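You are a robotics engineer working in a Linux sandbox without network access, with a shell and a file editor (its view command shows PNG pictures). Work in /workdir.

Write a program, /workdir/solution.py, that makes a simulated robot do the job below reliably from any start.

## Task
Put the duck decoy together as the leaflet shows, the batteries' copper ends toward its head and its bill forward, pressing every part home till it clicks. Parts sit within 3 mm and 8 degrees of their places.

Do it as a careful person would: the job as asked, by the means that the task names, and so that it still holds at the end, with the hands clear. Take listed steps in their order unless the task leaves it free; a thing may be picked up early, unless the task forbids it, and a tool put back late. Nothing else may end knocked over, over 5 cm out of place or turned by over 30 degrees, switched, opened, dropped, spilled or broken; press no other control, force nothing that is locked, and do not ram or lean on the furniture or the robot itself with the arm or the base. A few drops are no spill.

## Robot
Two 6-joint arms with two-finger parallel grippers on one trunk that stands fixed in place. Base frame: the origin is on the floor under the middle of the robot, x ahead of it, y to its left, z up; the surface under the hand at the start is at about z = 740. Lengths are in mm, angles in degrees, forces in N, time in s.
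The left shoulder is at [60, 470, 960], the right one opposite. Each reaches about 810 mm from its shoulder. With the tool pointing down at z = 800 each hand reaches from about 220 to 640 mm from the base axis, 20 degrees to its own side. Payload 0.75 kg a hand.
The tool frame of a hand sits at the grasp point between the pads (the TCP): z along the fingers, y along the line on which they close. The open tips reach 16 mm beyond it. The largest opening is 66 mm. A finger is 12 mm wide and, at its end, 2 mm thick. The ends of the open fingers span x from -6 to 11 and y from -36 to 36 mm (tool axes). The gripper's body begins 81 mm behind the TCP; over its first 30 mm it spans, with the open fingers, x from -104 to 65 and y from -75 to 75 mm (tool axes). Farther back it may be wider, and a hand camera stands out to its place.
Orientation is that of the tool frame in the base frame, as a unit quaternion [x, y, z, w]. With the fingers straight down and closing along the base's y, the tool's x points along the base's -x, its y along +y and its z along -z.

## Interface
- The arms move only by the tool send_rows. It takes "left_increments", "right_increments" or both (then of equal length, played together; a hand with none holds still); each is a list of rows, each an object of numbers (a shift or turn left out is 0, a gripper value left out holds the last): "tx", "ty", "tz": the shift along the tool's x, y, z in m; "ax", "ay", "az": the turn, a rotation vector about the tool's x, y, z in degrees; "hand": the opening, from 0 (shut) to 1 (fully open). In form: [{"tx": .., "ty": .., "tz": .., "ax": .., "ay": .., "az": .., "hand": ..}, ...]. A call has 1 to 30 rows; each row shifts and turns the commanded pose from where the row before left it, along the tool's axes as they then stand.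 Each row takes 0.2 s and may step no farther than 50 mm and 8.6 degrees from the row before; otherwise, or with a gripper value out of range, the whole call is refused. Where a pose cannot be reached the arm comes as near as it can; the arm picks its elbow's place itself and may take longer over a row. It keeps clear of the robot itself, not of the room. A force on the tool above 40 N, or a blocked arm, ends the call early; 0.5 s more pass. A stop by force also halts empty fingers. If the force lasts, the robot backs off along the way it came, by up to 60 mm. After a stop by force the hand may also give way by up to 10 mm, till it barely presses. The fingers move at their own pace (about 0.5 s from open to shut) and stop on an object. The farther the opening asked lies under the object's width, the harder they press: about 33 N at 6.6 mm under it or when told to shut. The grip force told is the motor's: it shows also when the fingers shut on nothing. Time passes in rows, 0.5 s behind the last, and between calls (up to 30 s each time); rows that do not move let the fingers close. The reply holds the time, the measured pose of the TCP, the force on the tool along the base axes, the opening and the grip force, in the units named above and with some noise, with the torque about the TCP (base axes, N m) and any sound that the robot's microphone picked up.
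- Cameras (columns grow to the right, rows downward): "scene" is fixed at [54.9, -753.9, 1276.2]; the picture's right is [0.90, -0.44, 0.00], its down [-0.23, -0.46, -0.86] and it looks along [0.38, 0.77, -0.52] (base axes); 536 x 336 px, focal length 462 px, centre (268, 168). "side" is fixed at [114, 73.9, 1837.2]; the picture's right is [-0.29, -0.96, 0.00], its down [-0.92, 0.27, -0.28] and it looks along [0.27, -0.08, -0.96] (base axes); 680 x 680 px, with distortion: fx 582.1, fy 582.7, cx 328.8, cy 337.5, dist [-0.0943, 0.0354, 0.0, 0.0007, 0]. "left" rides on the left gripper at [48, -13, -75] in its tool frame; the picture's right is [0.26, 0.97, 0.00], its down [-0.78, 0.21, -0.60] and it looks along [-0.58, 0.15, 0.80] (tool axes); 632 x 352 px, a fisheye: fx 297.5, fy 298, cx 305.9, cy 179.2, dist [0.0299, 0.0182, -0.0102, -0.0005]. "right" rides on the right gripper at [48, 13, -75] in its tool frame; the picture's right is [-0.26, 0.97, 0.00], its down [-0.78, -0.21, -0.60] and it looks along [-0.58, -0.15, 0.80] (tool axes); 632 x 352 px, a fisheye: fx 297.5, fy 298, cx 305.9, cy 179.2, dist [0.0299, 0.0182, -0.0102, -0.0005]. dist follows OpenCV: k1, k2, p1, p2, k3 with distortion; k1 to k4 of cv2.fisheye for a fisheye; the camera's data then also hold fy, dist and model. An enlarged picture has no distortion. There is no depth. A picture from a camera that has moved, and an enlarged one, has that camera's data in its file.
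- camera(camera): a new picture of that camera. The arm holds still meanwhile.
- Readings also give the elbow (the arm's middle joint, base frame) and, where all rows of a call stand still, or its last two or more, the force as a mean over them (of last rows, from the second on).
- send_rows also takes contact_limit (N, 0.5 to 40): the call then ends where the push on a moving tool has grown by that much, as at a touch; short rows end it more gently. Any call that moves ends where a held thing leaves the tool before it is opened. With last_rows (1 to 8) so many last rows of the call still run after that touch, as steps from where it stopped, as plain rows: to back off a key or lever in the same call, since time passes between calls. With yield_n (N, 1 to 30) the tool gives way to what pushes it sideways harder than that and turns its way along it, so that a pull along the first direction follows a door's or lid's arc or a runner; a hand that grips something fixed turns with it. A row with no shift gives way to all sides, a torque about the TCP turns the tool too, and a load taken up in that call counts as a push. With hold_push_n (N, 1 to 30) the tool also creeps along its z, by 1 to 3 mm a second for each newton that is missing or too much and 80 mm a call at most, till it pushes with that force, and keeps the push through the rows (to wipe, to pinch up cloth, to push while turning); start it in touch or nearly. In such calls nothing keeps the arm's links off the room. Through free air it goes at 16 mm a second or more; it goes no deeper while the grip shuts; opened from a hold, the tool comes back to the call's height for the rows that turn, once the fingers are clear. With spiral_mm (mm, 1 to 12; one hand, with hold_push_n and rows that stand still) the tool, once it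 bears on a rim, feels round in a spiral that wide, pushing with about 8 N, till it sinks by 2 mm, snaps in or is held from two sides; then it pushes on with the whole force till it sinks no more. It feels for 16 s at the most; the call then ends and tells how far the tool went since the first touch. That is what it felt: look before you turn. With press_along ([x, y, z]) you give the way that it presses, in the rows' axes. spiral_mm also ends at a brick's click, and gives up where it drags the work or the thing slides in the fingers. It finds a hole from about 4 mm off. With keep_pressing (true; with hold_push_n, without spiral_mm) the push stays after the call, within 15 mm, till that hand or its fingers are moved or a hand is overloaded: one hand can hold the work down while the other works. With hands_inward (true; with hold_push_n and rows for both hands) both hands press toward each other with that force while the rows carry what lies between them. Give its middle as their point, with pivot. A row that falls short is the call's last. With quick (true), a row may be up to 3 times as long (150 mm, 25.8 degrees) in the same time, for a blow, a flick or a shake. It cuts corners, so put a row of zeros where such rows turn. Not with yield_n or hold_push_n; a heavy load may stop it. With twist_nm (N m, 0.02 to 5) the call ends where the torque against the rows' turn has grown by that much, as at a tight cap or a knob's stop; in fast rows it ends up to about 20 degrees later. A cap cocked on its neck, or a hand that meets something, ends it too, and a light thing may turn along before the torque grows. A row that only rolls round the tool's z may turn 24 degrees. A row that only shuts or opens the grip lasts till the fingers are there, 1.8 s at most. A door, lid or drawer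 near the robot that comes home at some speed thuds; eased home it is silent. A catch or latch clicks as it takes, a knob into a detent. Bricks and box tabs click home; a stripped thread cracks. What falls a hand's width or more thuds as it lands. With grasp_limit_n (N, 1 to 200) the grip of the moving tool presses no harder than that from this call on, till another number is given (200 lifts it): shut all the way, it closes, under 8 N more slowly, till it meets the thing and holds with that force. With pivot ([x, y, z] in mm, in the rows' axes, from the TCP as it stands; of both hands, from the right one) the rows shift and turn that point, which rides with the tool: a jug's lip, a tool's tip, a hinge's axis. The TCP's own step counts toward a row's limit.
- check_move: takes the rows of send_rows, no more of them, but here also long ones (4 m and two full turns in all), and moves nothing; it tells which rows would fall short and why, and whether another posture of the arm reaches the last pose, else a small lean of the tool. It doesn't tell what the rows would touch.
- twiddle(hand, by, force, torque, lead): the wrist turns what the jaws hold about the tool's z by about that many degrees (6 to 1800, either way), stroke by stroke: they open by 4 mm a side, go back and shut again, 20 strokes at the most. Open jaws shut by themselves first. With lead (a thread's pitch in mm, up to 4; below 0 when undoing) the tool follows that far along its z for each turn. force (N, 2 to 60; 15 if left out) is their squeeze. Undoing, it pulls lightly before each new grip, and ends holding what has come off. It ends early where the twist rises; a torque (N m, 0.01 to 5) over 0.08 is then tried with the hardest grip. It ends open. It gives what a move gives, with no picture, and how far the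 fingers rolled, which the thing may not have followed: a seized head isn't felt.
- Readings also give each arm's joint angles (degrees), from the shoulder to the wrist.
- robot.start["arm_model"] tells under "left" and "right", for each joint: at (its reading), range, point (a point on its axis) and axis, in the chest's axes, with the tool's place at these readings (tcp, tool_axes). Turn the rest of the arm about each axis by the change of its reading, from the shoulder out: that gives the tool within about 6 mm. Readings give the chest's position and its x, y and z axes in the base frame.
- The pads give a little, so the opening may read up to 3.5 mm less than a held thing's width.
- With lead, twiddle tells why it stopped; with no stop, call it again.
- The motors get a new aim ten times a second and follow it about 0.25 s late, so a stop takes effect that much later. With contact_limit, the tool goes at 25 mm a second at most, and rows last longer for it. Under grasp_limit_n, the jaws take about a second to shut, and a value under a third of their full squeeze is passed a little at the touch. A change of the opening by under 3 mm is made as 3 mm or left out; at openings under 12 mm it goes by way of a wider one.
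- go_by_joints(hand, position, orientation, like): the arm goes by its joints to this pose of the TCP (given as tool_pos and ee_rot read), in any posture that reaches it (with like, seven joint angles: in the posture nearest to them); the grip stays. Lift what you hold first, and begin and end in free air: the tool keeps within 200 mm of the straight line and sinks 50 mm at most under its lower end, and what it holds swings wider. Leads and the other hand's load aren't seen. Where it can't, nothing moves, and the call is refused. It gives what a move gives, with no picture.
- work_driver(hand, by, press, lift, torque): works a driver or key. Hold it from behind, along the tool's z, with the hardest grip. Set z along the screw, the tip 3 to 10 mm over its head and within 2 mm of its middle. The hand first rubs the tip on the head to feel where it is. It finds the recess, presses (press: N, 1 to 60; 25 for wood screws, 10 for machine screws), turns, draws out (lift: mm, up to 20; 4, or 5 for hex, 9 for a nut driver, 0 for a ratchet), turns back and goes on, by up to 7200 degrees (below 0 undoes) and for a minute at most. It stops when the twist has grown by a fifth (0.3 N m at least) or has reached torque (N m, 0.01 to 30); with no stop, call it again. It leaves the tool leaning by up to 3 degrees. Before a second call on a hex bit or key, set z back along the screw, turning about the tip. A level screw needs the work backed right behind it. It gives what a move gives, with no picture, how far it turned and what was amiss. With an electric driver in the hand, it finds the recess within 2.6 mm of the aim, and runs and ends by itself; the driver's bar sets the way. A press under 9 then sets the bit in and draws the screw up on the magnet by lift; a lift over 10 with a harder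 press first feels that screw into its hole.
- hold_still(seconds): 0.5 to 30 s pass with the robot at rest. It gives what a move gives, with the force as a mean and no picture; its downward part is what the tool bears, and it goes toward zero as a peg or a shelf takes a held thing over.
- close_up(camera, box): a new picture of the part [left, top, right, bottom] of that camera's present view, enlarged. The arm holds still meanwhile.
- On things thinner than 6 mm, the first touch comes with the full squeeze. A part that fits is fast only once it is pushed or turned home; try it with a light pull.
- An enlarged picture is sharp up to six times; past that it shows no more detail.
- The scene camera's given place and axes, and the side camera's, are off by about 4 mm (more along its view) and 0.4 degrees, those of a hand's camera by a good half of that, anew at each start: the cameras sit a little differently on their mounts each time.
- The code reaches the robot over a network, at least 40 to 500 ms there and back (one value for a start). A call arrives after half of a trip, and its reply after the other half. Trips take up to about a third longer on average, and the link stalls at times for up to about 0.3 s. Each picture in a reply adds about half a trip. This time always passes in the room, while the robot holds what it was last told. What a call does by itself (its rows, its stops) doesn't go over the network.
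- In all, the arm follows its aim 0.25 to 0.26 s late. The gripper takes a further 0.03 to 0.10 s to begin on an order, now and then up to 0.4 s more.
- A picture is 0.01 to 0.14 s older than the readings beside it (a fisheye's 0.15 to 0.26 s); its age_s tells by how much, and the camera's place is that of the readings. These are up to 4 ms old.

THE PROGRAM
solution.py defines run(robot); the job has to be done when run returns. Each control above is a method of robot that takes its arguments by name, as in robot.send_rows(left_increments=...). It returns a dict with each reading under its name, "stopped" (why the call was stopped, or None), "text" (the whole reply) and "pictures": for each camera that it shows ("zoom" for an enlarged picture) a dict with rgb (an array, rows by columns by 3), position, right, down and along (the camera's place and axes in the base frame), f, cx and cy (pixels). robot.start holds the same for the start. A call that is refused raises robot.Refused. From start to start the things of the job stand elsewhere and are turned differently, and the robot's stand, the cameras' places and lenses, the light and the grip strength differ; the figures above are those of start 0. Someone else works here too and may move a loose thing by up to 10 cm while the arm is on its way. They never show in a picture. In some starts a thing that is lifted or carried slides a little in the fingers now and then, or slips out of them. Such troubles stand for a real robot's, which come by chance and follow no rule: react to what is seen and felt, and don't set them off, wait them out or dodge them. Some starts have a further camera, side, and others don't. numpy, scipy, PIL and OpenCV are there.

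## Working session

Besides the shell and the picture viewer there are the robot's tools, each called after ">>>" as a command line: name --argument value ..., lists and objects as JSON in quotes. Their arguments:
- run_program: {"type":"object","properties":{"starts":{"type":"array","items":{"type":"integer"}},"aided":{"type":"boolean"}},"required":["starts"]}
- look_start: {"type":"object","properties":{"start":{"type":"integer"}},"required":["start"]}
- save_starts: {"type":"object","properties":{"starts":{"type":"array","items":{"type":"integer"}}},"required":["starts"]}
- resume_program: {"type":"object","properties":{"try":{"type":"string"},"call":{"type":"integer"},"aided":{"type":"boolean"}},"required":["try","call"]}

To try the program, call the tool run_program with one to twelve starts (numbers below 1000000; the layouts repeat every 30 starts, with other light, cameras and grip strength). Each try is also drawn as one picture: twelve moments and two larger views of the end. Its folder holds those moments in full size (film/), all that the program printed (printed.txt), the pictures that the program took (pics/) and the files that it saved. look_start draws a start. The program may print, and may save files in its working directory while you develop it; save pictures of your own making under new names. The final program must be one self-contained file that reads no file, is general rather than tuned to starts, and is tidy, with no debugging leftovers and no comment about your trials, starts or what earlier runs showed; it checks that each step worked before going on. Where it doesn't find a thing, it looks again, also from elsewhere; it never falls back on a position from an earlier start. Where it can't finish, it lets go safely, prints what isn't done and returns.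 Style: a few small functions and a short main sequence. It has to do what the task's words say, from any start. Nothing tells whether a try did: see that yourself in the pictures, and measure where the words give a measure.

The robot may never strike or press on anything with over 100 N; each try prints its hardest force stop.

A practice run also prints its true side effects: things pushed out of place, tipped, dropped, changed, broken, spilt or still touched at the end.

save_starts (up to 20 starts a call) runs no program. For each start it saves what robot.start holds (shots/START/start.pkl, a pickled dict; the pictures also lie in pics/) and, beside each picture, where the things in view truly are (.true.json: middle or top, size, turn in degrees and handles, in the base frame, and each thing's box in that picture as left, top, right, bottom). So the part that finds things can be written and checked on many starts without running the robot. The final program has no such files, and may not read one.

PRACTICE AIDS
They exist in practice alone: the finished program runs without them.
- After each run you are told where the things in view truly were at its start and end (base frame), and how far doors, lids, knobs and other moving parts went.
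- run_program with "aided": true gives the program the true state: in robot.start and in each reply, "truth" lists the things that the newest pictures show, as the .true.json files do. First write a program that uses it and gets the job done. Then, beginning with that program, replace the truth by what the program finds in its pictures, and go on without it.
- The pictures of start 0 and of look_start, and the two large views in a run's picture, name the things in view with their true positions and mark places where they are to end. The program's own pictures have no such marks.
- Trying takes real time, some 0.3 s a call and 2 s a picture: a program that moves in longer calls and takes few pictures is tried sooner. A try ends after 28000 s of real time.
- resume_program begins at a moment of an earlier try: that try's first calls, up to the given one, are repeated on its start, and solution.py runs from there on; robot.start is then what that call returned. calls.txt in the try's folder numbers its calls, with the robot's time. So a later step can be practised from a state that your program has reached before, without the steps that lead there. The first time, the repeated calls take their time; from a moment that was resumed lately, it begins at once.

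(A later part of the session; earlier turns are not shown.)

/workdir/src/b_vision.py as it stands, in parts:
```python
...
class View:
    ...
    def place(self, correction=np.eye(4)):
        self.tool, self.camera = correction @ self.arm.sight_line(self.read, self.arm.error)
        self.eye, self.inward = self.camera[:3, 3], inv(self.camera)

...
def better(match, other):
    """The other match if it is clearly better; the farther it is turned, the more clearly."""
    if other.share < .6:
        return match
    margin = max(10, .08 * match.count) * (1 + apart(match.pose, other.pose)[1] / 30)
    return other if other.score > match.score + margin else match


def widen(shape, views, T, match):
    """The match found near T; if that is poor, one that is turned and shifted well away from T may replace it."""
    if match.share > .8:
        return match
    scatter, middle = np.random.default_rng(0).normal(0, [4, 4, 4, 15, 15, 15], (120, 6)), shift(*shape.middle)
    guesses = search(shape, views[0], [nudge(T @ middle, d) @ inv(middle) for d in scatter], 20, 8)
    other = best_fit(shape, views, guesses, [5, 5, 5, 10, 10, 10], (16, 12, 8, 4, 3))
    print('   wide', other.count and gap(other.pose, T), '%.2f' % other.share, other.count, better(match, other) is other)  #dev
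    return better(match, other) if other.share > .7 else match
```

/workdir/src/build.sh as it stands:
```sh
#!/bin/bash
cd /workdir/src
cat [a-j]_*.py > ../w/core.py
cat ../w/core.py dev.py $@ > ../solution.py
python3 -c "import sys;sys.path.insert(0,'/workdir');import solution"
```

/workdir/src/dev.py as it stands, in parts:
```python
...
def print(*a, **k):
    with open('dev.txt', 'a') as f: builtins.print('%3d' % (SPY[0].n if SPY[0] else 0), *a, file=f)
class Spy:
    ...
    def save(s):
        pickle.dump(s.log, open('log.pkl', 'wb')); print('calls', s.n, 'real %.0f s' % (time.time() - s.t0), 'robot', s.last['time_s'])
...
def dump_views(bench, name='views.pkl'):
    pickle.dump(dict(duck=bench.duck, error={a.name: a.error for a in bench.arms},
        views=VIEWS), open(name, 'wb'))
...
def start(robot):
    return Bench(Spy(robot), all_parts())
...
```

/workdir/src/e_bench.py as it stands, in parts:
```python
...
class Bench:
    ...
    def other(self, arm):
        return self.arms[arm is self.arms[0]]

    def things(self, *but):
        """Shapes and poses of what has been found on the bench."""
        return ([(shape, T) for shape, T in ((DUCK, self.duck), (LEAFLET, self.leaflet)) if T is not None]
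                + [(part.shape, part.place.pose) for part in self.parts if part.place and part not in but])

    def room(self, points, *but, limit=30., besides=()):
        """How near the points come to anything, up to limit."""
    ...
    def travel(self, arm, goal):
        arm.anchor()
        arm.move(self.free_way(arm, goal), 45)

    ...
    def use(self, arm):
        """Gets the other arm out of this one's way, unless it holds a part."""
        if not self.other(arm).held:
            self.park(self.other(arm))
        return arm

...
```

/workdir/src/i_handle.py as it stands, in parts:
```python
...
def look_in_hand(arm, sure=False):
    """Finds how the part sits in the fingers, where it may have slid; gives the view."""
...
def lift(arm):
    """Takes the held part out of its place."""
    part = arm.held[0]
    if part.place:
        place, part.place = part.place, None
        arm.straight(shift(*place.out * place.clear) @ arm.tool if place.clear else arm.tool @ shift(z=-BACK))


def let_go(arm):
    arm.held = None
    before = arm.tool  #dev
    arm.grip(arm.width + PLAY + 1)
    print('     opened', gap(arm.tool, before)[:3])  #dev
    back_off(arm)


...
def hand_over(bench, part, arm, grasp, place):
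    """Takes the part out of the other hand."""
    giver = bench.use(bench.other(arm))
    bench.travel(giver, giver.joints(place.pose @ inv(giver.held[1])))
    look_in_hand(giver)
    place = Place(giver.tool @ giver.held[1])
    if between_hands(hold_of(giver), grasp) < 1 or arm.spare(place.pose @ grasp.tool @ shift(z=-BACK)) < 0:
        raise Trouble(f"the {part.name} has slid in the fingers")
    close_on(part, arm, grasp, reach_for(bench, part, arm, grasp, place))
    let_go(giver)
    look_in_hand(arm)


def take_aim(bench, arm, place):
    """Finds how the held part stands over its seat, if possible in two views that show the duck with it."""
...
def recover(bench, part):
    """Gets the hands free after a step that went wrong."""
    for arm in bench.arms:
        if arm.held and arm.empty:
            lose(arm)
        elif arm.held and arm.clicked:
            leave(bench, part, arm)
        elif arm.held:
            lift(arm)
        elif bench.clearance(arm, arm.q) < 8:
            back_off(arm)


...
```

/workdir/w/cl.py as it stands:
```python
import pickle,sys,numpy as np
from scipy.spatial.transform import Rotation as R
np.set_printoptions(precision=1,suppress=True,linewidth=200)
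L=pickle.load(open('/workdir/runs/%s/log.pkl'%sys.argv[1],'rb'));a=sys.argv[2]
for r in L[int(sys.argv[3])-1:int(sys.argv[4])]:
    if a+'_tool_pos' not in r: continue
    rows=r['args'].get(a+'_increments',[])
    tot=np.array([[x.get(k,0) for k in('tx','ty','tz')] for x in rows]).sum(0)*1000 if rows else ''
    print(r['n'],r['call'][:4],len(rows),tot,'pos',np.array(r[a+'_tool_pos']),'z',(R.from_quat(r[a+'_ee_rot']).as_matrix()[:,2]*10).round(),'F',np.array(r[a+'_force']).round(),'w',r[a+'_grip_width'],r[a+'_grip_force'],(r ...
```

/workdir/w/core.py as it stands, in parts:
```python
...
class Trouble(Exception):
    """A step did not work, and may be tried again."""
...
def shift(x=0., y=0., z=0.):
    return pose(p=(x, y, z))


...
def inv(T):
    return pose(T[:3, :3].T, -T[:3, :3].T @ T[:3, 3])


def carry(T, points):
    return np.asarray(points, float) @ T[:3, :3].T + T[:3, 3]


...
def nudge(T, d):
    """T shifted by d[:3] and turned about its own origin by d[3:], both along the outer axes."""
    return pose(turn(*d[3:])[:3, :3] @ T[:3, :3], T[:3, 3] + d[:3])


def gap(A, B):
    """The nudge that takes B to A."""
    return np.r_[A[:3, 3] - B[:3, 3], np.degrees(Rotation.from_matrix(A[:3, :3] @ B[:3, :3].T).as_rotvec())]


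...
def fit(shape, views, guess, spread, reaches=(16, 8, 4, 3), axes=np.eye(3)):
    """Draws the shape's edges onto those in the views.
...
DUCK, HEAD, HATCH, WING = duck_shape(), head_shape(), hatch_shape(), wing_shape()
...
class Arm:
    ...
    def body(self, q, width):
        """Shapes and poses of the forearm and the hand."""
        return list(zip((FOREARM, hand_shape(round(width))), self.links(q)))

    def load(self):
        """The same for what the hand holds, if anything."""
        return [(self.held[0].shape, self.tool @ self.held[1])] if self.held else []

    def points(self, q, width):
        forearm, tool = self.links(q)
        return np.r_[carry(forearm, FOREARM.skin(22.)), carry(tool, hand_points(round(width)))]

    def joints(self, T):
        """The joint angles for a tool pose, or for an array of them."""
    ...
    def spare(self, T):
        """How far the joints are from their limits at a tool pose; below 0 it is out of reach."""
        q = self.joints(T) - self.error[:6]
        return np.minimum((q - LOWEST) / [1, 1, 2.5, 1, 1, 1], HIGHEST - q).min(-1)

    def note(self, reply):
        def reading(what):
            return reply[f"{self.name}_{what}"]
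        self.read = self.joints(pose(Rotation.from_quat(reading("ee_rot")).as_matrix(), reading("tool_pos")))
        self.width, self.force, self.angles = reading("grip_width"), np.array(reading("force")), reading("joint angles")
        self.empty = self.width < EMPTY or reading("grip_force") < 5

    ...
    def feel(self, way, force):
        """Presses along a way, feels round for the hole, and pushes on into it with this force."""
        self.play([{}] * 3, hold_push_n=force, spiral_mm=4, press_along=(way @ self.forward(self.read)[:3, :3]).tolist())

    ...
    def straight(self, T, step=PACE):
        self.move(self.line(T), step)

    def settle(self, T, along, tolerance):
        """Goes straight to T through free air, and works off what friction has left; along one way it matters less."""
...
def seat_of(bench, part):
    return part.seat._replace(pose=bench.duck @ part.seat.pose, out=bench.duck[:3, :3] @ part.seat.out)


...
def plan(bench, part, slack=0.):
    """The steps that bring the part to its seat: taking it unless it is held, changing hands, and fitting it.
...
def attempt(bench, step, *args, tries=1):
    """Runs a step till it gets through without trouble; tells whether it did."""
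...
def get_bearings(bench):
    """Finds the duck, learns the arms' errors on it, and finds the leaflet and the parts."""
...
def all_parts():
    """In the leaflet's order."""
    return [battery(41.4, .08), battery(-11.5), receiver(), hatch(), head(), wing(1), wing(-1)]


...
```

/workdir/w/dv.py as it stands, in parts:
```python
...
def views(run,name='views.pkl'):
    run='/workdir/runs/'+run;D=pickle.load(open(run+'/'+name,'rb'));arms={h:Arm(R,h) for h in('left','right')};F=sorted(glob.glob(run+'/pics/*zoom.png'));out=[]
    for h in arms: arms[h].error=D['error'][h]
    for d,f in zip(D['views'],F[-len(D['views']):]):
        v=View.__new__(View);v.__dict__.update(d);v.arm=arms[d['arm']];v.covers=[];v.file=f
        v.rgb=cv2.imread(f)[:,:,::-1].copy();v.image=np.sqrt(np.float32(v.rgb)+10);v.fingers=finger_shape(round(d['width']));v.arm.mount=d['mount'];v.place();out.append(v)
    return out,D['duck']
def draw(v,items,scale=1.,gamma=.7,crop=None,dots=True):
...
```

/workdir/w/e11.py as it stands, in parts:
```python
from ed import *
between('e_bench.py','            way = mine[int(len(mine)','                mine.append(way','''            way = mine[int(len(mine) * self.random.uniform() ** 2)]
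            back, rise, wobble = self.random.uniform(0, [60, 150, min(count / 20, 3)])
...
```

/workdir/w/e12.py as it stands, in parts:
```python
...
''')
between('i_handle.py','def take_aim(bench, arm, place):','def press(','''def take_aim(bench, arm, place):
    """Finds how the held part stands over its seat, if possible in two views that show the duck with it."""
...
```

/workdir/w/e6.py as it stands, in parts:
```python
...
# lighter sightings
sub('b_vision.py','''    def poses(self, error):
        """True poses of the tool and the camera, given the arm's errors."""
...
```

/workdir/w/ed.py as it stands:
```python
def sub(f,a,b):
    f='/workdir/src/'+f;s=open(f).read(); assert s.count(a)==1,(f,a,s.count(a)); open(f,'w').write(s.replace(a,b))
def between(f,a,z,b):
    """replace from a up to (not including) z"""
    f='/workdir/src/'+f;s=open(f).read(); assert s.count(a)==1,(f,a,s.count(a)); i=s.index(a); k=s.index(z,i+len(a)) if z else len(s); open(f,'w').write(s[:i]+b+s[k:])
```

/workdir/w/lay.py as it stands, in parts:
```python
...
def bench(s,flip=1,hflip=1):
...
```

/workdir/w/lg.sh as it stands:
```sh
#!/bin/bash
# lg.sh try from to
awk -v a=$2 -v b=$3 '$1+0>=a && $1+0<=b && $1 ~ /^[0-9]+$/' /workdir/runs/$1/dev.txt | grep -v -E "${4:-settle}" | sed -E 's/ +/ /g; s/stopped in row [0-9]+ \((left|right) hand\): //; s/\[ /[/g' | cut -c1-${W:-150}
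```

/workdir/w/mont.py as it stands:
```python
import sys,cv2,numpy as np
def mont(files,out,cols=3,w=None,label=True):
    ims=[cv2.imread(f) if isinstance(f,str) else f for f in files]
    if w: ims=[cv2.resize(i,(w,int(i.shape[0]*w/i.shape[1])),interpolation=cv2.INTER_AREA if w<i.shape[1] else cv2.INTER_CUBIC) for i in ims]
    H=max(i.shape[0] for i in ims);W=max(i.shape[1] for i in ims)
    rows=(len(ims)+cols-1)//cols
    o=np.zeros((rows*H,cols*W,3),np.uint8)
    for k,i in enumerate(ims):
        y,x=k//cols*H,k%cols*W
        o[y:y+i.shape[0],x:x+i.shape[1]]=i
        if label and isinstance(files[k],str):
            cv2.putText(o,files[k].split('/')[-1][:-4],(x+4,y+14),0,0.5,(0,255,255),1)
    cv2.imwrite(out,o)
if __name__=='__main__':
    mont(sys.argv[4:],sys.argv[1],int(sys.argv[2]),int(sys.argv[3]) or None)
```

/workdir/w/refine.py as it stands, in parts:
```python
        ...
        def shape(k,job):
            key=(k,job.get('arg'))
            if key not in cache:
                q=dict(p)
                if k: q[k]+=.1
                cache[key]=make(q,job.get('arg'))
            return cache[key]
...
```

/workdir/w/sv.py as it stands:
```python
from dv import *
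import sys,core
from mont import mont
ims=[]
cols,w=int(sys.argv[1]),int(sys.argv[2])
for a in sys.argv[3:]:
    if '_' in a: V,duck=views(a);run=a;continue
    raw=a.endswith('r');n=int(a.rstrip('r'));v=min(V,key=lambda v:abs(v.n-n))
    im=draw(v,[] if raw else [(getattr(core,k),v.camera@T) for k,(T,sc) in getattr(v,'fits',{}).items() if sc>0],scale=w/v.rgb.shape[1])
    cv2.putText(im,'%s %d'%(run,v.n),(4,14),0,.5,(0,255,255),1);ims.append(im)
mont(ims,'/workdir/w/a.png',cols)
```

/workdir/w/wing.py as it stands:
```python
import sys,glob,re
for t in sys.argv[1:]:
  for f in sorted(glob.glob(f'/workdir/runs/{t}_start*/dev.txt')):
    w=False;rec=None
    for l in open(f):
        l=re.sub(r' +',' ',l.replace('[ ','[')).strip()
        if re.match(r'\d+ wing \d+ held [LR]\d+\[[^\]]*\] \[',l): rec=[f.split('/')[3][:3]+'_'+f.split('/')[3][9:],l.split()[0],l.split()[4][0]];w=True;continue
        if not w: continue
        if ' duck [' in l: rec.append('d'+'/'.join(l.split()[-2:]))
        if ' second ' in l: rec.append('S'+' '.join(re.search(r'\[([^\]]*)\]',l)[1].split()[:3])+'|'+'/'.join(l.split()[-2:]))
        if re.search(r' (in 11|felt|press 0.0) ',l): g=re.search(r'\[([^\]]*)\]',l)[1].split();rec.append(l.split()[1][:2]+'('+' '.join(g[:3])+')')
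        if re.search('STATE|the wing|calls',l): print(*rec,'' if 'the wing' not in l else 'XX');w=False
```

```bash
cd /workdir; python3 w/sm.py 034 | sed -E 's/.*(start[0-9]+).*\| s4/\1 s4/' | cut -c1-1000; python3 w/wing.py 034
```

```text
start60 s4:273 TR35 HL41 I f poke snap>32  | s5:343 TL15 I f snap>14  | s6:378 TR15 HL4 HR15 I snap>14  | calls 455 real 1001 s robot 1032.0
start61 s4:300 TR35 HL41 I poke snap>26  | s5:367 TL15 I f snap>14  | s6:399 TL15 HR4 HL15 I f snap>14  | calls 466 real 1034 s robot 1120.4
start62 s4:299 TR15 HL35 I poke snap>26  | s5:369 TL15 I snap>14  | s6:401 TR15 HL4 HR15 I f [468 wing caught on its way in] I I I I I I [557 wing caught on its way in] I [580 wing caught on its way in] I [601 wing caught on its way in] I [624 wing caught on its way in] I [643 wing caught on its way in] I [652 wing has slid in fingers] I [660 wing has slid in fingers] I [675 wing caught on its way in] I [691 wing caught on its way in] I [710 wing caught on its way in] I [719 wing has slid in fingers] I [727 wing has slid in fingers] I [735 wing has slid in fingers] I [743 wing has slid in fingers] I [751 wing has slid in fingers] [751 wing does not go home] thud None752  | calls 756 real 1454 s robot 1532.6
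start63 s4:331 TR35 HL35 I poke snap>20  | s5:396 TL15 I f snap>38  | s6:435 TR15 HL4 HR15 I f snap>14  | calls 506 real 1006 s robot 1042.8
start64 s4:316 TR15 [322 head is not as it was seen before] TR35 HL35 I poke snap>14  | s5:391 TL15 I f snap>14  | s6:428 TR15 HL4 HR15 [465 wing is not as it was seen before] HR15 I snap>20  | calls 512 real 1112 s robot 1278.7
start65 s4:344 TR15 HL35 I poke snap>26  | s5:413 TL15 I [449 wing caught on its way in] I [468 wing caught on its way in] I [485 wing caught on its way in] I [503 wing caught on its way in] I [521 wing caught on its way in] I [536 wing caught on its way in] I [554 wing caught on its way in] I [569 wing caught on its way in] I [587 wing caught on its way in] I [602 wing caught on its way in] I [617 wing caught on its way in] I [633 wing caught on its way in] I [650 wing caught on its way in] I [668 wing caught on its way in] I [684 wing caught on its way in] I [702 wing caught on its way in] I [717 wing caught on its way in] I [726 wing has slid in fingers] HR4 [734 wing is not as it was seen before] HR4 w0.0/4@748 [751 fingers missed wing] HR4 w0.0/4@765 [768 fingers missed wing] HR4 [778 wing is not as it was seen before] HR4 [796 wing does not go home] thud, thu797  | calls 803 real 1556 s robot 1620.1
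start66 s4:299 TR15 HL35 [323 right arm : held thing left tool; comm] thud None325 I [329 head slipped out of fingers] V341 thud, thu482 V485 [517 head is not in sight]  | calls 519 real 1345 s robot 1408.8
start67 s4:238 TR35 HL41 I poke snap>20  | s5:306 TL15 I f snap>8  | s6:337 TR15 HL4 HR15 I f snap>26  | calls 413 real 879 s robot 877.9
034_60 354 L d0.95/19 d0.81/43 d0.83/65 S2.7 -0.3 0.5|0.71/197 in(2.7 3.9 0.2) fe(4. -0.1 -0.) pr(3.5 -1.3 0.2) 
034_60 429 R d0.79/73 d0.76/51 S1.7 -0.1 -1.3|0.84/124 in(1.9 -2. -0.) pr(3.1 0.3 -0.5) 
034_61 379 L d0.87/75 d0.81/57 S-0.1 0.1 -0.2|0.73/195 in(-1.1 3.1 -1.2) fe(-1.8 -0.6 -0.8) pr(-2.2 -1.8 -1.) 
034_61 441 L d0.94/82 d0.76/62 S-0. -0.8 -0.|0.76/216 in(-3.9 -8.1 0.1) fe(0.5 -2.2 0.1) pr(-0.3 0. 1.1) 
034_62 380 L d0.83/78 d0.81/47 S0. -0.1 0.5|0.71/121 in(1.4 0.6 0.) pr(1.6 -0.1 0.6) 
034_62 444 R d0.85/79 d0.85/53 S0.2 0.2 3.6|0.70/154 in(1.3 -5.4 -2.7) fe(-0. -7.9 -2.3) pr(0.4 12.5 4.7) XX
034_62 530 R d0.61/31 d0.57/51 d0.54/52 d0.88/66 S-1. -12.6 29.|0.74/35 in(-3. 1.4 -2.7) XX
034_62 558 R d0.69/42 d0.82/61 S-0.6 -3.9 -0.8|0.48/60 in(-1.8 0. -0.8) XX
034_62 581 R d0.61/46 d0.88/40 S8.3 8.3 -6.3|0.39/51 in(-1. -0.5 -0.5) XX
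034_62 602 R d0.56/48 d0.90/39 d0.89/55 S-2. -1.3 0.1|0.40/216 in(-0.7 -0.1 -1.) XX
034_62 625 R d0.67/46 d0.81/57 S2.1 -4.3 2.2|0.53/128 in(-0.6 0. -1.3) XX
034_62 644 R d0.78/40 d0.72/50 S5.6 -3. 5.8|0.63/54 XX
034_62 652 R d0.83/48 d0.85/61 S-0.7 5.6 -1.3|0.52/134 XX
034_62 660 R d0.88/50 d0.88/66 S0.5 1.5 -1.8|0.69/70 in(0.3 0.1 -0.1) pr(3.8 13.2 11.4) XX
034_62 676 R d0.78/50 d0.79/47 S-6.3 -7.2 1.1|0.45/97 in(-0.2 -0.9 -0.3) pr(3.1 14.1 13.5) XX
034_62 692 R d0.82/50 d1.00/10 d0.63/71 S-0.5 -1.9 -0.7|0.60/52 in(0.2 0.4 -0.2) pr(2.7 11.8 11.) XX
034_62 711 R d0.84/49 d0.62/61 S3.6 -0.1 2.1|0.49/131 XX
034_62 719 R d0.84/49 d0.98/52 S3.1 -1.2 1.5|0.44/111 XX
034_62 727 R d0.83/47 d0.84/55 S8.9 -5.5 3.6|0.62/56 XX
034_62 735 R d0.80/51 d0.77/62 S0.3 -0.3 0.2|0.66/50 XX
034_62 743 R d0.84/49 d0.81/54 S0.5 -1.1 -0.8|0.60/48 XX
034_63 410 L d0.75/32 d0.84/58 S-0.5 -0.2 -0.4|0.88/364 in(0.2 3.5 -2.9) fe(0.8 8.3 -4.8) pr(-2.1 -13.2 2.7) 
034_63 480 R d0.83/81 d0.91/55 S-1.8 -0.1 -0.8|0.73/165 in(2.6 -6.6 -1.) fe(-2.2 -0. -2.) pr(-2.4 1.4 -2.3) 
034_64 402 L d0.00/0 d0.88/8 d0.83/65 d0.84/63 S-3. -0.4 -2.1|0.68/247 in(-1.7 4.4 -0.8) fe(-2.3 0.6 -2.3) pr(-3.1 -0.3 -2.) 
034_64 483 R d0.95/76 d0.57/42 d0.77/64 S0.5 0. -2.5|0.83/136 in(0.8 -1.7 -1.2) pr(1.6 1.4 -2.) 
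034_65 425 L d0.67/73 d1.00/27 d0.89/64 S0.2 -0.1 0.6|0.81/188 in(1. 2.4 -0.1) pr(1.3 -12.5 -1.4) XX
034_65 450 L d0.62/76 d0.89/45 S-2.7 2.2 4.6|0.27/203 in(-0.5 1.7 -0.1) pr(-0.5 -7.6 -1.) XX
034_65 469 L d0.62/74 d0.87/47 S0.1 -0.5 -1.2|0.30/128 in(-0.8 0. -0.5) pr(0.7 -10.4 -1.) XX
034_65 486 L d0.64/75 d0.80/59 S-3.5 6.8 2.9|0.30/181 in(-0.6 1. -0.9) pr(0.5 -8.6 -0.4) XX
034_65 504 L d0.68/74 d0.80/61 S-0.6 5.1 1.8|0.35/156 in(-0.5 0.4 0.2) pr(0.8 -10.8 -0.7) XX
034_65 522 L d0.66/73 d0.83/41 S-4. 2.2 0.|0.34/214 in(0.6 -0.3 -0.3) pr(-1. -6.5 2.2) XX
034_65 537 L d0.64/72 d1.00/16 d0.84/70 S2.6 3.5 3.6|0.32/176 in(-0.7 -0.2 -0.4) pr(-0.9 -6.9 3.3) XX
034_65 555 L d0.73/70 d0.95/39 S-1.2 4.2 3.8|0.26/124 in(0.4 -0.7 -0.5) pr(0.3 -8.2 1.7) XX
034_65 570 L d0.62/72 d0.52/31 d0.80/64 S-4.7 8.1 3.7|0.26/143 in(-0.7 -0.9 -0.1) pr(-0.5 -7.5 3.2) XX
034_65 588 L d0.61/71 d0.86/50 S1.4 -0.2 -0.|0.21/146 in(-0.5 -0.6 -0.1) pr(-1. -7.1 4.1) XX
034_65 603 L d0.69/72 d1.00/36 S2.7 4.7 7.4|0.27/131 in(-0.6 -0. 0.2) pr(2.1 -7.8 6.7) XX
034_65 618 L d0.60/68 d0.74/31 S-2.5 8.4 5.9|0.30/181 in(0.4 -0.4 0.9) pr(-0.2 -8.8 3.1) XX
034_65 634 L d0.66/67 d0.80/50 S0.5 4.6 -0.4|0.30/200 in(0.1 -1.2 -1.5) pr(-0.2 -6.8 3.2) XX
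034_65 651 L d0.74/65 d0.73/11 d0.88/65 S0.6 -4.8 0.4|0.26/266 in(-0.1 -0.4 0.1) pr(-0.6 -8.5 4.7) XX
034_65 669 L d0.70/66 d0.75/55 S1.2 -0.2 -1.2|0.27/149 in(-0.5 -1.3 0.4) pr(-0.8 -8.6 4.1) XX
034_65 685 L d0.68/65 d0.58/50 d0.79/67 S-1.1 1.1 0.8|0.30/185 in(0.3 -1.5 0.3) pr(-0.8 -8.4 4.4) XX
034_65 703 L d0.72/64 d0.93/44 S0.8 3.4 2.5|0.30/213 in(-0.9 -0.3 0.1) pr(1.3 -7.5 4.7) XX
034_65 718 L d0.72/68 d0.93/42 S-0.1 -0.1 0.1|0.67/27 XX
034_67 318 L d0.87/71 d0.78/36 S-1.9 0.9 -3.5|0.77/136 in(-0.7 4. -2.4) fe(-1.3 0. -1.6) pr(-1.9 -1. -1.7) 
034_67 383 R d0.86/21 d0.86/51 d0.89/61 S-3.7 -2. 0.1|0.92/124 in(-0.4 -4.8 -2.) fe(-1.2 -8.7 -2.6) pr(-3. 5.7 -0.9) 
```

```bash
cd /workdir; W=130 w/lg.sh 034_start65 413 470 "settle|sight|duck" | head -44;  echo; W=130 w/lg.sh 034_start62 458 535 "settle|sight|duck" | head -50
```

```text
413 wide [-0.3 -0.8 5.5 0.6 -3.4 -2.6] 0.68 254 False
413 look head [-0.2 -0.8 5.3 0.7 -3.4 -2.6] 0.67 254
413 STATE s5 call 413 time 889.2 real 874
413 wing 3 L15[-0. -0.2 -1. ] L15[0. -0.3 -1. ] [265.5 80.2 751.8]
419 look wing [2.3 -0.4 5. -2.8 1.4 0.6] 0.96 205
422 at grasp [0.5 -0.2 0.8 -0.2 -0. 0.1] [-1.4 2.2 2.1]
423 width 15.0 15 [0.5 -0.7 0.8 -0.2 -0. 0.2] [-0.7 1.9 1.1]
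425 in hand [1.5 -0.5 -1.6 0.2 0.6 0.3] 0.97 80 slid [1.6 -0.5 -1.8 0.1 0.8 0.3] 0.97 80
425 wing 1 held L16[-0. -0.3 -1. ] [413. 18.7 823.2]
428 in hand [0. -0. -0.1 0. 0. 0. ] 0.96 80 slid [0.2 -0.1 -0.4 0.2 0.2 -0. ] 0.96 81
434 second [0.2 -0.1 0.6 0.2 -2.1 0.1] 2 0.81 188
438 above [0.4 -0.1 -0.3 -0.1 -0.3 -0.1] F [-0.2 -0.3 -1.9]
439 in 11 [1. 2.4 -0.1 0.2 -0.2 -0.2] F [-4.7 7.1 1.8] 15.0 False
440 in 4 [1.9 8.2 -0.3 0.9 0.3 -0.4] F [-7.7 14.7 5.3] 15.0 False
441 in -2 [2.1 10.2 -3.6 1.3 0.8 -0.3] F [-11.3 18.4 5. ] 15.0 False
442 press 8 [1.7 7.7 -4.3 0.6 0.2 -0.8] F [-5.5 13.9 14.6] 15.0 False
443 press 14 [1.8 7.6 -4.3 0.6 0.2 -0.7] F [-7.5 18.3 9.7] 15.0 False
444 press 20 [1.8 7.5 -4.3 0.6 0.2 -0.7] F [-6.3 23.7 7.4] 15.0 False
445 press 26 [1.5 6. -3.9 0.4 -0.1 -0.8] F [-7.2 25.1 2.8] 15.0 False
446 press 32 [1.6 2.6 -3.8 -0.3 -0.2 -0.8] F [-5.4 27.2 -1.2] 14.6 False
447 press 38 [1.3 -3.5 -3.1 -0.6 -0.5 -0.6] F [-4.3 27.7 -3.3] 14.6 False
448 press 44 [1.5 -13. -1. -1.2 -0.7 0.1] F [-4.9 33.5 -3.9] 14.6 False
449 press 0.0 [1.3 -12.5 -1.4 -0.3 -0.3 -0.1] F [-4.6 3.2 -5.1] 14.6 False
449 the wing caught on its way in
450 wing 1 held L16[-0. -0.3 -1. ] [413. 18.7 823.2]
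453 in hand [0.1 0. 0. 0. 0. 0. ] 0.25 83 slid [-19.2 4.1 7.7 -2. -40.6 -3.1] 0.18 28
453 wide [-16.2 14.7 -4.2 1.4 -15.7 -13.6] 0.60 65 True
456 wide [-2.8 11.8 15.6 -15.7 -1.2 -0.6] 0.54 192 False
456 second [-2.7 2.2 4.6 0.7 -0.8 -0.1] 2 0.27 203
462 above [-0.5 0.6 -0.8 0. 0. 0.1] F [0.8 -1.6 -0.6]
463 in 11 [-0.5 1.7 -0.1 0.4 0. 0.1] F [-3.3 3.6 -0.4] 14.6 False
464 in 4 [-0.8 0.4 -0.4 0.2 0.3 0. ] F [-3.3 4. 0.3] 14.6 False
465 in -2 [-0.6 1.4 -1.4 0.1 0.3 0.2] F [-3.2 3.5 0. ] 14.6 False
466 press 8 [-1.9 -5.9 -0.5 -0.4 -0.2 -0.1] F [-0.1 1.9 -0.6] 14.6 False
467 press 14 [0. -8.9 -1.2 -0.5 -0.2 0.4] F [-0.9 11.1 -2.2] 14.6 False
468 press 0.0 [-0.5 -7.6 -1. -0. -0.1 0. ] F [-1.9 3.7 -3.2] 14.6 False
468 the wing caught on its way in
469 wing 1 held L16[-0. -0.3 -1. ] [413. 18.7 823.2]

458 above [-0.7 0.2 0.3 0.1 0.1 -0.2] F [4.8 6. 0.1]
459 in 11 [1.3 -5.4 -2.7 -0.8 0.4 -0.2] F [-6.1 -9.5 1. ] 14.6 False
460 ** None it sank and bears again, or is held fro [[-1.1, 8.7, 0.3]]
460 felt [-0. -7.9 -2.3 -2.6 1.1 -0.7] F [-4.6 -4.9 -0.1] 14.6 False
461 press 8 [0.6 -7.5 -3.3 -0.7 0.2 -0.2] F [0.5 -5.9 5.1] 14.6 False
462 press 14 [0.5 -7.4 -3.1 -0.4 0.2 -0.1] F [-6.2 -18.7 -0.1] 14.6 False
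463 press 20 [0.6 -7.3 -3.2 -0.4 0.2 -0.1] F [-2.6 -19.5 -0.5] 14.6 False
464 press 26 [0.5 -7.1 -3.2 -0.4 0.2 -0.1] F [-6.5 -24.8 0.5] 14.6 False
465 press 32 [0.2 -4. -2.6 0.1 -0.2 0.1] F [-4.4 -26.1 -2. ] 14.6 False
466 press 38 [0.2 1.9 -0.1 0.8 -0.8 0.1] F [-5. -27.6 -3.6] 14.6 False
467 press 44 [0.3 12.5 5.1 1.7 -1.2 0.2] F [-1.9 -28.9 -1.1] 14.6 False
468 press 0.0 [0.4 12.5 4.7 0. -0.3 0.2] F [-8.8 -10.2 -3.7] 14.6 False
468 the wing caught on its way in
469 wing 1 held R16[-0. 0.2 -1. ] [464. 19.5 823.2]
472 in hand [-0. -0.1 -0.1 -0. -0.1 0.2] 0.04 55 slid [-8.2 -2.6 -22.7 1.1 41.8 1.8] 0.58 52
472 wide [-12.1 -36.9 -51.4 -32.7 7. 9.3] 0.83 35 True
475 wide [33.6 2.1 14.6 -8.2 -25.7 -22.2] 0.57 63 False
475 second [5.1 -32.3 20.8 -39.9 1.5 2.5] 2 0.62 16
480 something is in the right hand's way
480 wing 1 held R16[0.2 1. -0.1] [464. 19.5 823.2]
483 in hand [0. 0. 0. -0. -0. 0.] 0.45 11 slid [18. -3.7 17.2 -3.3 20.8 2.1] 0.88 26
483 wide [-0.2 -2.8 31.7 9.1 -6. -2.2] 0.90 30 False
486 wide [74.8 -29.5 29.3 26.3 -6.7 -47.4] 0.56 108 False
486 second [2.4 -0.2 0.5 -0.2 0.2 0.2] 2 0.35 114
490 something is in the right hand's way
490 wing 1 held R16[0.2 1. -0.1] [464. 19.5 823.2]
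493 in hand [0. -0. 0. -0. -0. 0.] 0.30 10 slid [27.1 -4.7 21.5 -3.5 26.8 2.7] 0.74 23
493 wide [-1.6 8.5 18.6 5.9 -11.6 -2.3] 0.77 31 False
499 wide [-30. -2.8 27.2 4. 13.6 9.6] 0.61 152 True
499 second [-4.2 -5.2 -4.1 -0.1 4.9 0.6] 2 0.36 201
504 something is in the right hand's way
504 wing 1 held R16[0.2 1. -0.1] [464. 19.5 823.2]
507 in hand [-0. 0. -0. 0. 0. -0.] 0.50 10 slid [29.2 -5.7 22.8 0.5 49.9 1.7] 0.68 34
507 wide [-1.5 8.7 18. 5.4 -11.7 -2.2] 0.80 30 False
513 wide [37.8 0.3 1.1 -11.7 -35.5 -17.8] 0.50 78 False
513 second [-1.5 0.5 -0.3 -0.9 4.9 0.4] 2 0.27 154
517 something is in the right hand's way
517 wing 1 held R16[0.2 1. -0.1] [464. 19.5 823.2]
520 in hand [0. -0. 0. -0. -0. 0.] 0.30 10 slid [3.7 -1.3 -3.5 -1. -1.2 0.1] 0.88 17
520 wide [-0.9 -3.6 29.1 12.8 -9.7 -3.1] 0.81 31 False
526 wide [11.4 11.6 8.8 0.6 -6. -0.3] 0.27 205 False
526 second [-6. -1.5 -4.6 0.4 3. 0.9] 2 0.33 228
530 something is in the right hand's way
530 wing 1 held R16[0.2 1. -0.1] [464. 19.5 823.2]
533 in hand [0. -0. 0. -0. -0. 0.] 0.10 10 slid [29.4 -5.9 22.6 0.8 49.7 1.5] 0.71 35
533 wide [-0.7 -4.9 30.2 14.7 -11.3 -3.6] 0.84 31 False
```

```bash
cd /workdir/w; python3 sv.py 4 300 034_start65 428 434 451r 454r 034_start62 447 450 469r 472r
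```

```text
(no output)
```

View /workdir/w/a.png

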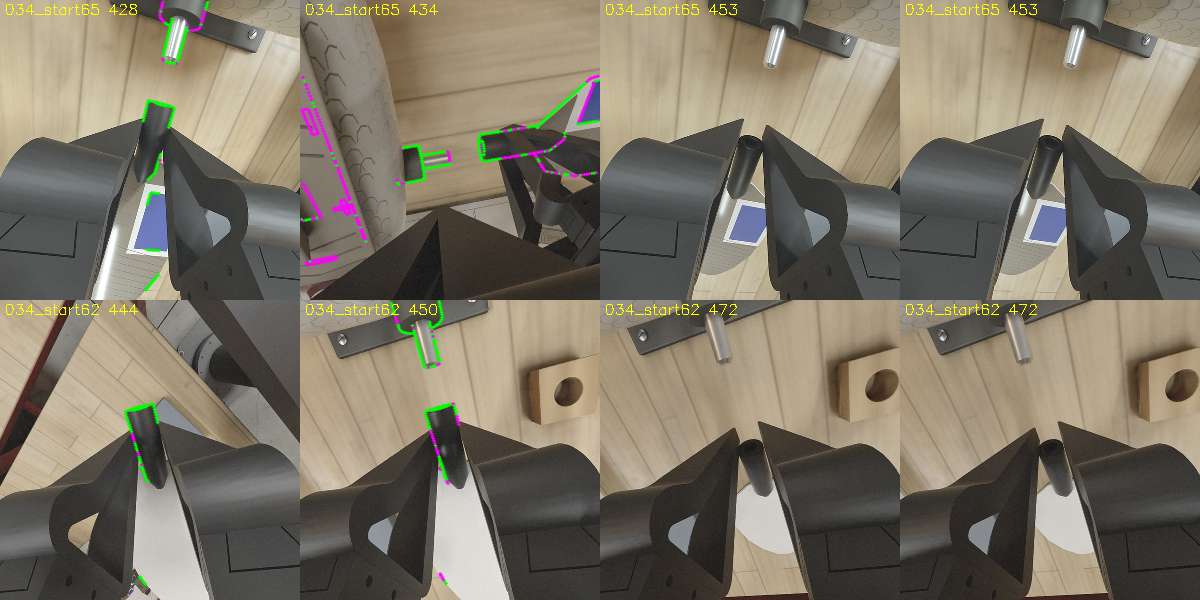

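```bash
cd /workdir; W=150 w/lg.sh 034_start66 299 345 "settle|sight|duck " | head -32; python3 - <<'E'
import json,glob
f=sorted(glob.glob('/workdir/shots/0/pics/*left.true.json')+glob.glob('/workdir/shots/0/*left.true.json')+glob.glob('/workdir/shots/0/pics/*scene.true.json'))
for t in json.load(open(f[-1])):
    if 'wing' in t['name']: print(t)
E
cat src/x2.py src/x4.py | head -40
```

```text
299 look hatch [0.6 -1. -0.8 0.7 -0.1 0.1] 0.98 643
299 STATE s4 call 299 time 743.3 real 688
299 head 27 R15[0.1 0.3 -1. ] L35[0. -1. -0.1] L35[0.7 0.4 -0.6] [470.7 -37.2 755.2]
305 wide [0. 0.1 1.6 0.6 0.7 0.1] 0.79 183 False
305 look head [0. 0.1 1.5 0.5 0.7 0.1] 0.79 182
307 at grasp [-0.7 0.3 0.8 0.2 0.2 -0.2] [-3.4 -2. 0.6]
308 width 12.9 15 [-0.5 0.7 -0. 0.2 0.2 -0.2] [-3.4 -3. -0.2]
310 in hand [-1. -0. -1.7 -1.9 -2. 0.4] 0.80 35 slid [-2.2 0.2 -3.4 -0. -3.6 -0.6] 0.83 36
310 wide [-4.9 -2.6 11. 12.2 2.9 4.3] 0.97 36 False
310 head 16 held L35[0.9 -0.3 -0.3] L35[0.7 0.4 -0.6] [363.3 -82.3 925.4]
313 in hand [-0.4 0.2 -0.6 -0. -0.4 -0.1] 0.76 34 slid [-0.2 1.6 5.1 -1.2 3.4 -1.4] 0.77 35
313 wide [2.5 -3.3 15.8 18.8 -10.8 -7.5] 0.89 36 False
318 wide [3.9 -4.5 15.6 15.1 -14.5 -9.1] 0.70 287 True
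318 look head [-0.7 -1.8 3. 8.6 3.2 -3. ] 0.48 297
321 at grasp [-1.9 -0.7 3.2 -0.4 -0.1 -0. ] [-2.4 6.6 3.6]
322 width 34.0 35 [3.3 1.4 4.1 -0.3 -0.3 0.6] [-1.3 6.9 3.4]
323 ** None the held thing left the tool; the comman []
323 the right arm was stopped: the held thing left the tool; the commanded pose is now the measured one
324 back [-2.7 -0.7 -16.5]
325 ** thud None []
325 head 2 held L35[0.7 0.4 -0.6] [540.5 91. 866.6]
329 the head slipped out of the fingers
330 opened [0.7 0.6 0.6]
331 back [0.4 0.3 -9.4]
341 survey [123.5 -55.1] left
344 survey [136.2 16.8] left
def run(robot):
    b = start(robot)
    try:
        load_state(b, STATE)
        for k, p in enumerate(b.parts):
            if not p.home:
                save_state(b, 's%d' % k); install(b, p)
    except Exception: print(traceback.format_exc())
    finally:
        b.robot.save(); dump_views(b); builtins.print([p.name for p in b.parts if not p.home])
def run(robot):
    b = start(robot); load_state(b, STATE); arm=b.arms[1]
    def watch(tag,T,n=4):
        out=[gap(arm.tool,T)[:3].round(1).tolist()]
        for _ in range(n):
            arm.note(b.robot.hold_still(seconds=.5)); out.append(gap(arm.tool,T)[:3].round(1).tolist())
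        print(tag,b.robot.last['time_s'],*out)
    T0=arm.tool
    for d in [(0,0,60),(0,0,20),(0,0,5),(0,0,40),(30,0,40),(0,30,40),(0,0,40),(0,0,0)]:
        T=shift(*d)@T0; arm.straight(T); watch(d,T)
        for k in range(3):
            goal=arm.joints(T); miss=goal-arm.q; q=arm.q
            arm.send(arm.rows([arm.aim+miss],30)+[{}]); watch('   fix %s'%miss.round(2).tolist(),T,2)
    b.robot.save()Traceback (most recent call last):
  File "<stdin>", line 4, in <module>
TypeError: string indices must be integers, not 'str'
```

```bash
cd /workdir/w; python3 sv.py 4 300 034_start66 305 310 313 318 329r 335r 341r 344r; python3 - <<'E'
import json,glob
f=sorted(glob.glob('/workdir/shots/0/pics/*scene.true.json'))
d=json.load(open(f[-1]));print(d.keys())
for k in d:
    if isinstance(d[k],list): print([t for t in d[k] if 'wing' in str(t)][:1])
E
cd ..; for t in runs/0{28,29,31,33,34}_start*; do grep -E "^ *[0-9]+ head [0-9]+  [LR]15" $t/dev.txt | awk -v t=$t '{print t, $1}'; done | tr '\n' ' '
```

```text
dict_keys(['time_s', 'things'])
[{'name': 'decoy wing', 'centre': [316.0, 240.0, 759.0], 'size': [84.0, 16.0, 220.0], 'yaw': 0.0, 'tilt': 90, 'foot_top_z': [751.0, 768.0], 'box': [165, 119, 206, 160]}]
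runs/029_start2 383 runs/029_start5 241 runs/031_start18 308 runs/031_start9 301 runs/034_start62 299 runs/034_start64 316 runs/034_start65 344 runs/034_start66 299 
```

View /workdir/w/a.png

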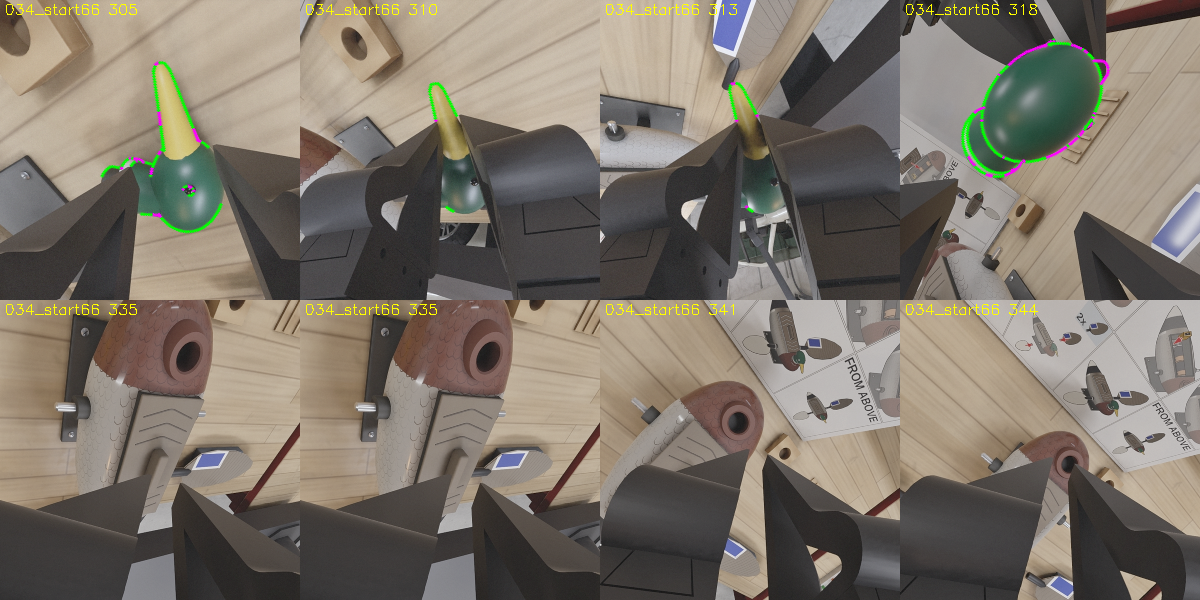

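```bash
cd /workdir/w; python3 cl.py 034_start66 left 321 329 | cut -c1-170; python3 cl.py 034_start66 right 321 326 | cut -c1-170; python3 - <<'E'
import pickle
L=pickle.load(open('/workdir/runs/034_start66/log.pkl','rb'))
print(L[322]['args'],L[322]['text'][:300])
E
cat > t36.py <<'E'
from dv import *
from mont import mont
import time
ims=[]
for run,n in (('034_start66',318),('034_start62',318),('034_start65',362)):
    V,duck=views(run);v=min([v for v in V if 'HEAD' in v.fits and v.n>=n-3],key=lambda v:abs(v.n-n));T=v.camera@v.fits['HEAD'][0]
    L=pickle.load(open(f'/workdir/runs/{run}/log.pkl','rb'));o=[w.arm for w in V if w.arm is not v.arm][0];o.note([l for l in L if l['n']<=v.n and 'left_ee_rot' in l][-1]);v.covers=o.body(o.q,o.width)
    ms=[fit(HEAD,[v],nudge(T@shift(*HEAD.middle),d)@shift(*-HEAD.middle),[8,8,8,15,15,15],(16,12,8,4,3)) for d in np.random.default_rng(0).normal(0,[2,2,2,8,8,8],(40,6))]
    m=max(ms,key=lambda m:m.score);print(v.n,v.fits['HEAD'][1],m.share,m.count,gap(m.pose,T))
    ims.append(draw(v,[(HEAD,m.pose)],scale=400/v.rgb.shape[1]))
mont(ims,'a.png',3)
E
python3 t36.py
```

```text
321 send 6 [-11.   26.3  24.1] pos [336.6 -86.7 952.4] z [ 9. -3. -2.] F [-2.  7.  4.] w 51.3 1.1  
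322 send 2 [0 0 0] pos [341.8 -84.6 953.3] z [ 9. -3. -2.] F [-1.  7.  3.] w 34.0 32.7  
323 send 0  pos [344.2 -82.5 949.1] z [ 9. -3. -2.] F [-1.  1.  1.] w 0.0 23.0 stopped in row 1  
324 send 0  pos [344.2 -82.5 949.1] z [ 9. -3. -2.] F [1. 0. 0.] w 0.0 22.4  
325 send 0  pos [344.1 -82.5 949.2] z [ 9. -3. -2.] F [-0. -1.  0.] w 0.0 22.8  thud
326 go_b 0  pos [344.1 -82.5 949.3] z [ 9. -3. -2.] F [ 0.  0. -0.] w 0.0 22.7  
327 send 0  pos [344.1 -82.5 949.4] z [ 9. -3. -2.] F [ 0.  0. -0.] w 0.0 23.3  
328 go_b 0  pos [341.9 -84.8 949. ] z [ 9. -3. -2.] F [-0.  3.  1.] w 0.0 22.8  
329 send 17 [ -89.7 -177.3  211. ] pos [527.5  87.4 929.8] z [ 7.  4. -6.] F [-4.  4.  0.] w 0.0 22.5  
321 send 0  pos [ 349.3 -142.5  934. ] z [-3.  3. -9.] F [ 3. -1. -4.] w 12.6 32.8  
322 send 0  pos [ 350.2 -145.6  933.1] z [-3.  3. -9.] F [ 2. -4. -4.] w 12.9 32.6  
323 send 2 [0 0 0] pos [ 350.6 -146.9  933.1] z [-3.  3. -9.] F [-0. -1. -1.] w 22.1 1.2 stopped in row 1  
324 send 4 [ -7.2  -0.3 -28.5] pos [ 355.3 -149.7  948.8] z [-3.  3. -9.] F [ 0. -0. -3.] w 21.8 0.2  
325 send 8 [  2.4   1.3 -51. ] pos [ 370.4 -166.4  995.4] z [-3.  3. -9.] F [-0.  0. -2.] w 21.8 0.1  thud
326 go_b 0  pos [ 370.9 -166.9  996.1] z [-3.  3. -9.] F [ 0. -0. -0.] w 21.8 0.1  
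{'right_increments': [{'hand': 0.3318181818181818}, {}]} time_s: 805.7
left_tool_pos: [344.2, -82.5, 949.1]
left_ee_rot: [0.565, -0.533, 0.56, -0.287]
left_force: [-1.3, 1.1, 0.6]
left_mean force: [-1.45, 7.31, 2.03]
left_torque: [-0.01, 0.04, -0.09]
left_grip_width: 0.0
left_grip_force: 23.0
left_joint angles: [79.0, 42.7, 0.0, 77.2, -92.8, 60.5, -132.8]
318 56.500000000000014 0.7147887323943662 284 [ 0.05 -0.   -0.01 -0.04 -0.09 -0.01]
319 70.99999999999999 0.7606177606177607 259 [ 0.02 -0.02  0.02  0.29 -0.01 -0.19]
360 91.00000000000001 0.8735177865612648 253 [-0.02 -0.03 -0.01 -0.11  0.19  0.  ]
```

View /workdir/w/a.png

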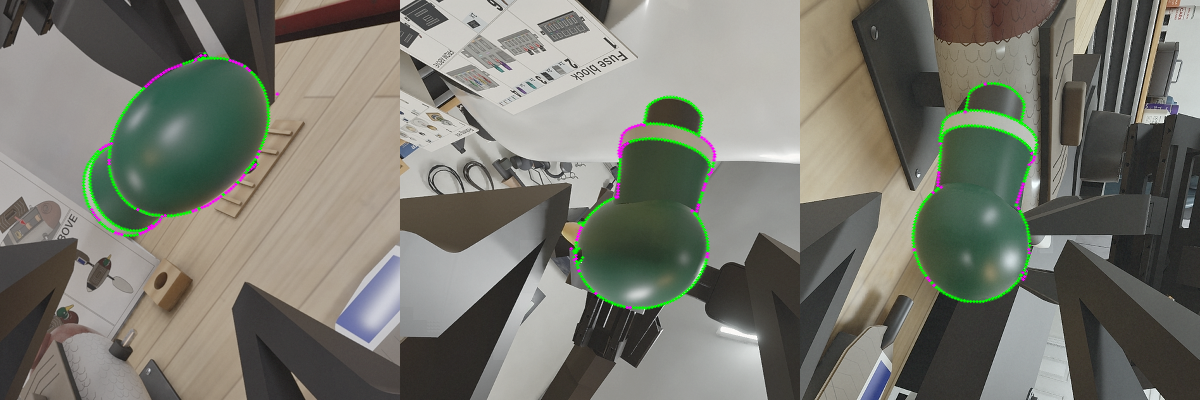

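```bash
cd /workdir/w; cat > e13.py <<'E'
from ed import *
sub('b_vision.py','return better(match, other) if other.share > .7 else match','return better(match, other) if other.share > min(.7, match.share + .15) else match')
sub('e_bench.py','''    def things(self, *but):''','''    def refresh(self):
        reply = self.robot.hold_still(seconds=.5)
        for arm in self.arms:
            arm.note(reply)

    def things(self, *but):''')
sub('i_handle.py','''    let_go(giver)
    look_in_hand(arm)''','''    let_go(giver)
    bench.refresh()
    look_in_hand(arm)''')
sub('i_handle.py','''    """Gets the hands free after a step that went wrong."""
''','''    """Gets the hands free after a step that went wrong."""
    bench.refresh()
''')
E
python3 e13.py; cd ..; python3 - <<'E'
import glob,re,collections
S=collections.defaultdict(list)
for f in sorted(glob.glob('/workdir/runs/03[1-4]_start*/dev.txt')):
    h=False
    for l in open(f):
        m=re.match(r' *\d+ (\w+) \d+ (held)? ',l)
        if m: h=bool(m[2]) and len(re.findall(r'[LR]\d+\[',l))>1
        if h and ' look ' in l: S[l.split()[2]].append(float(l.split()[-2]));h=False
for k,v in S.items(): print(k,len(v),sorted(v)[:12])
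E
cat > src/x7.py <<'E'
def true_wing(bench, arm, place, tag, tool0):
    r = bench.robot.close_up(camera=arm.name, box=[100, 0, 500, 352])
    W = [t for t in r.get('truth') or [] if 'wing' in t['name'] and t['centre'][2] > 780]
    t = min(W, key=lambda t: np.linalg.norm(np.array(t['centre']) - carry(place.pose, WING.middle))) if W else None
    print('T', tag, 'tool', gap(arm.tool, tool0), 'F', arm.force, t and (t['centre'], t['yaw'], t['foot_top_z']))

def trial(bench, part, arm, grasp, place, how):
    def tool(height):
        return shift(*place.out * height) @ place.pose @ inv(arm.held[1])
    def depth(): return gap(arm.tool, tool(0))[:3] @ place.out
    def log(tag): true_wing(bench, arm, place, tag, tool(0))
    bench.travel(bench.use(arm), arm.joints(tool(place.clear)))
    take_aim(bench, arm, place)
    if arm.spare(tool(0)) < 0 or bench.room(arm.points(arm.joints(tool(0)), arm.width)) < -1.5:
        raise Trouble("slid")
    print('TRIAL', how, arm.name, part.side, tool(0)[:3, 2], tool(0)[:3, 0])
    arm.settle(tool(place.mouth + 4), place.out, 1.); log('above')
    part.place = place
    STRATEGY[how](arm, place, tool, depth, log)
    print('END', how, '%.1f' % depth(), arm.clicked)
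    lift(arm)

def A(arm, place, tool, depth, log):
    arm.straight(tool(11), 5); log('in')
    if depth() > 13.5:
        arm.feel(-place.out, 8); log('feel')
    for k in range(2):
        if depth() > 3:
            arm.straight(tool(max(depth() - 5, 0)), 5); log('on')

def B(arm, place, tool, depth, log):
    arm.feel(-place.out, 8); log('feel')
    for k in range(2):
        if depth() > 3:
            arm.straight(tool(depth()), 5); log('centre')
            arm.feel(-place.out, 8); log('feel')
STRATEGY = dict(A=A, B=B)

def run(robot):
    b = start(robot)
    try:
        get_bearings(b)
        for k in (3, 4):
            p = all_parts()[k]; p.place = seat_of(b, p); b.parts.append(p)
        part = b.parts[5 + int(b.duck[0, 3] + b.duck[1, 3] + 5) // 50 % 2]
        n = 0
        for _ in range(16):
            attempt(b, recover, b, part)
            steps = any(a.held for a in b.arms) and (plan(b, part) or plan(b, part, 1))
            if steps and len(steps) == 1:
                attempt(b, trial, b, part, *steps[0][1:], list(STRATEGY)[n % len(STRATEGY)]); n += 1
                if n == 8 or any(a.clicked for a in b.arms): break
            else: attempt(b, advance, b, part)
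    except Exception: print(traceback.format_exc()); builtins.print('CRASH')
    finally: b.robot.save(); dump_views(b)
E
cd src; ./build.sh x7.py
```

```text
battery 35 [0.75, 0.76, 0.77, 0.77, 0.79, 0.83, 0.85, 0.86, 0.89, 0.9, 0.9, 0.9]
receiver 50 [0.77, 0.83, 0.84, 0.84, 0.85, 0.87, 0.87, 0.88, 0.88, 0.88, 0.89, 0.89]
wing 60 [0.31, 0.45, 0.7, 0.76, 0.78, 0.79, 0.8, 0.81, 0.86, 0.86, 0.87, 0.89]
head 25 [0.48, 0.58, 0.59, 0.6, 0.6, 0.61, 0.62, 0.63, 0.67, 0.67, 0.69, 0.73]
hatch 2 [0.9, 1.0]
```

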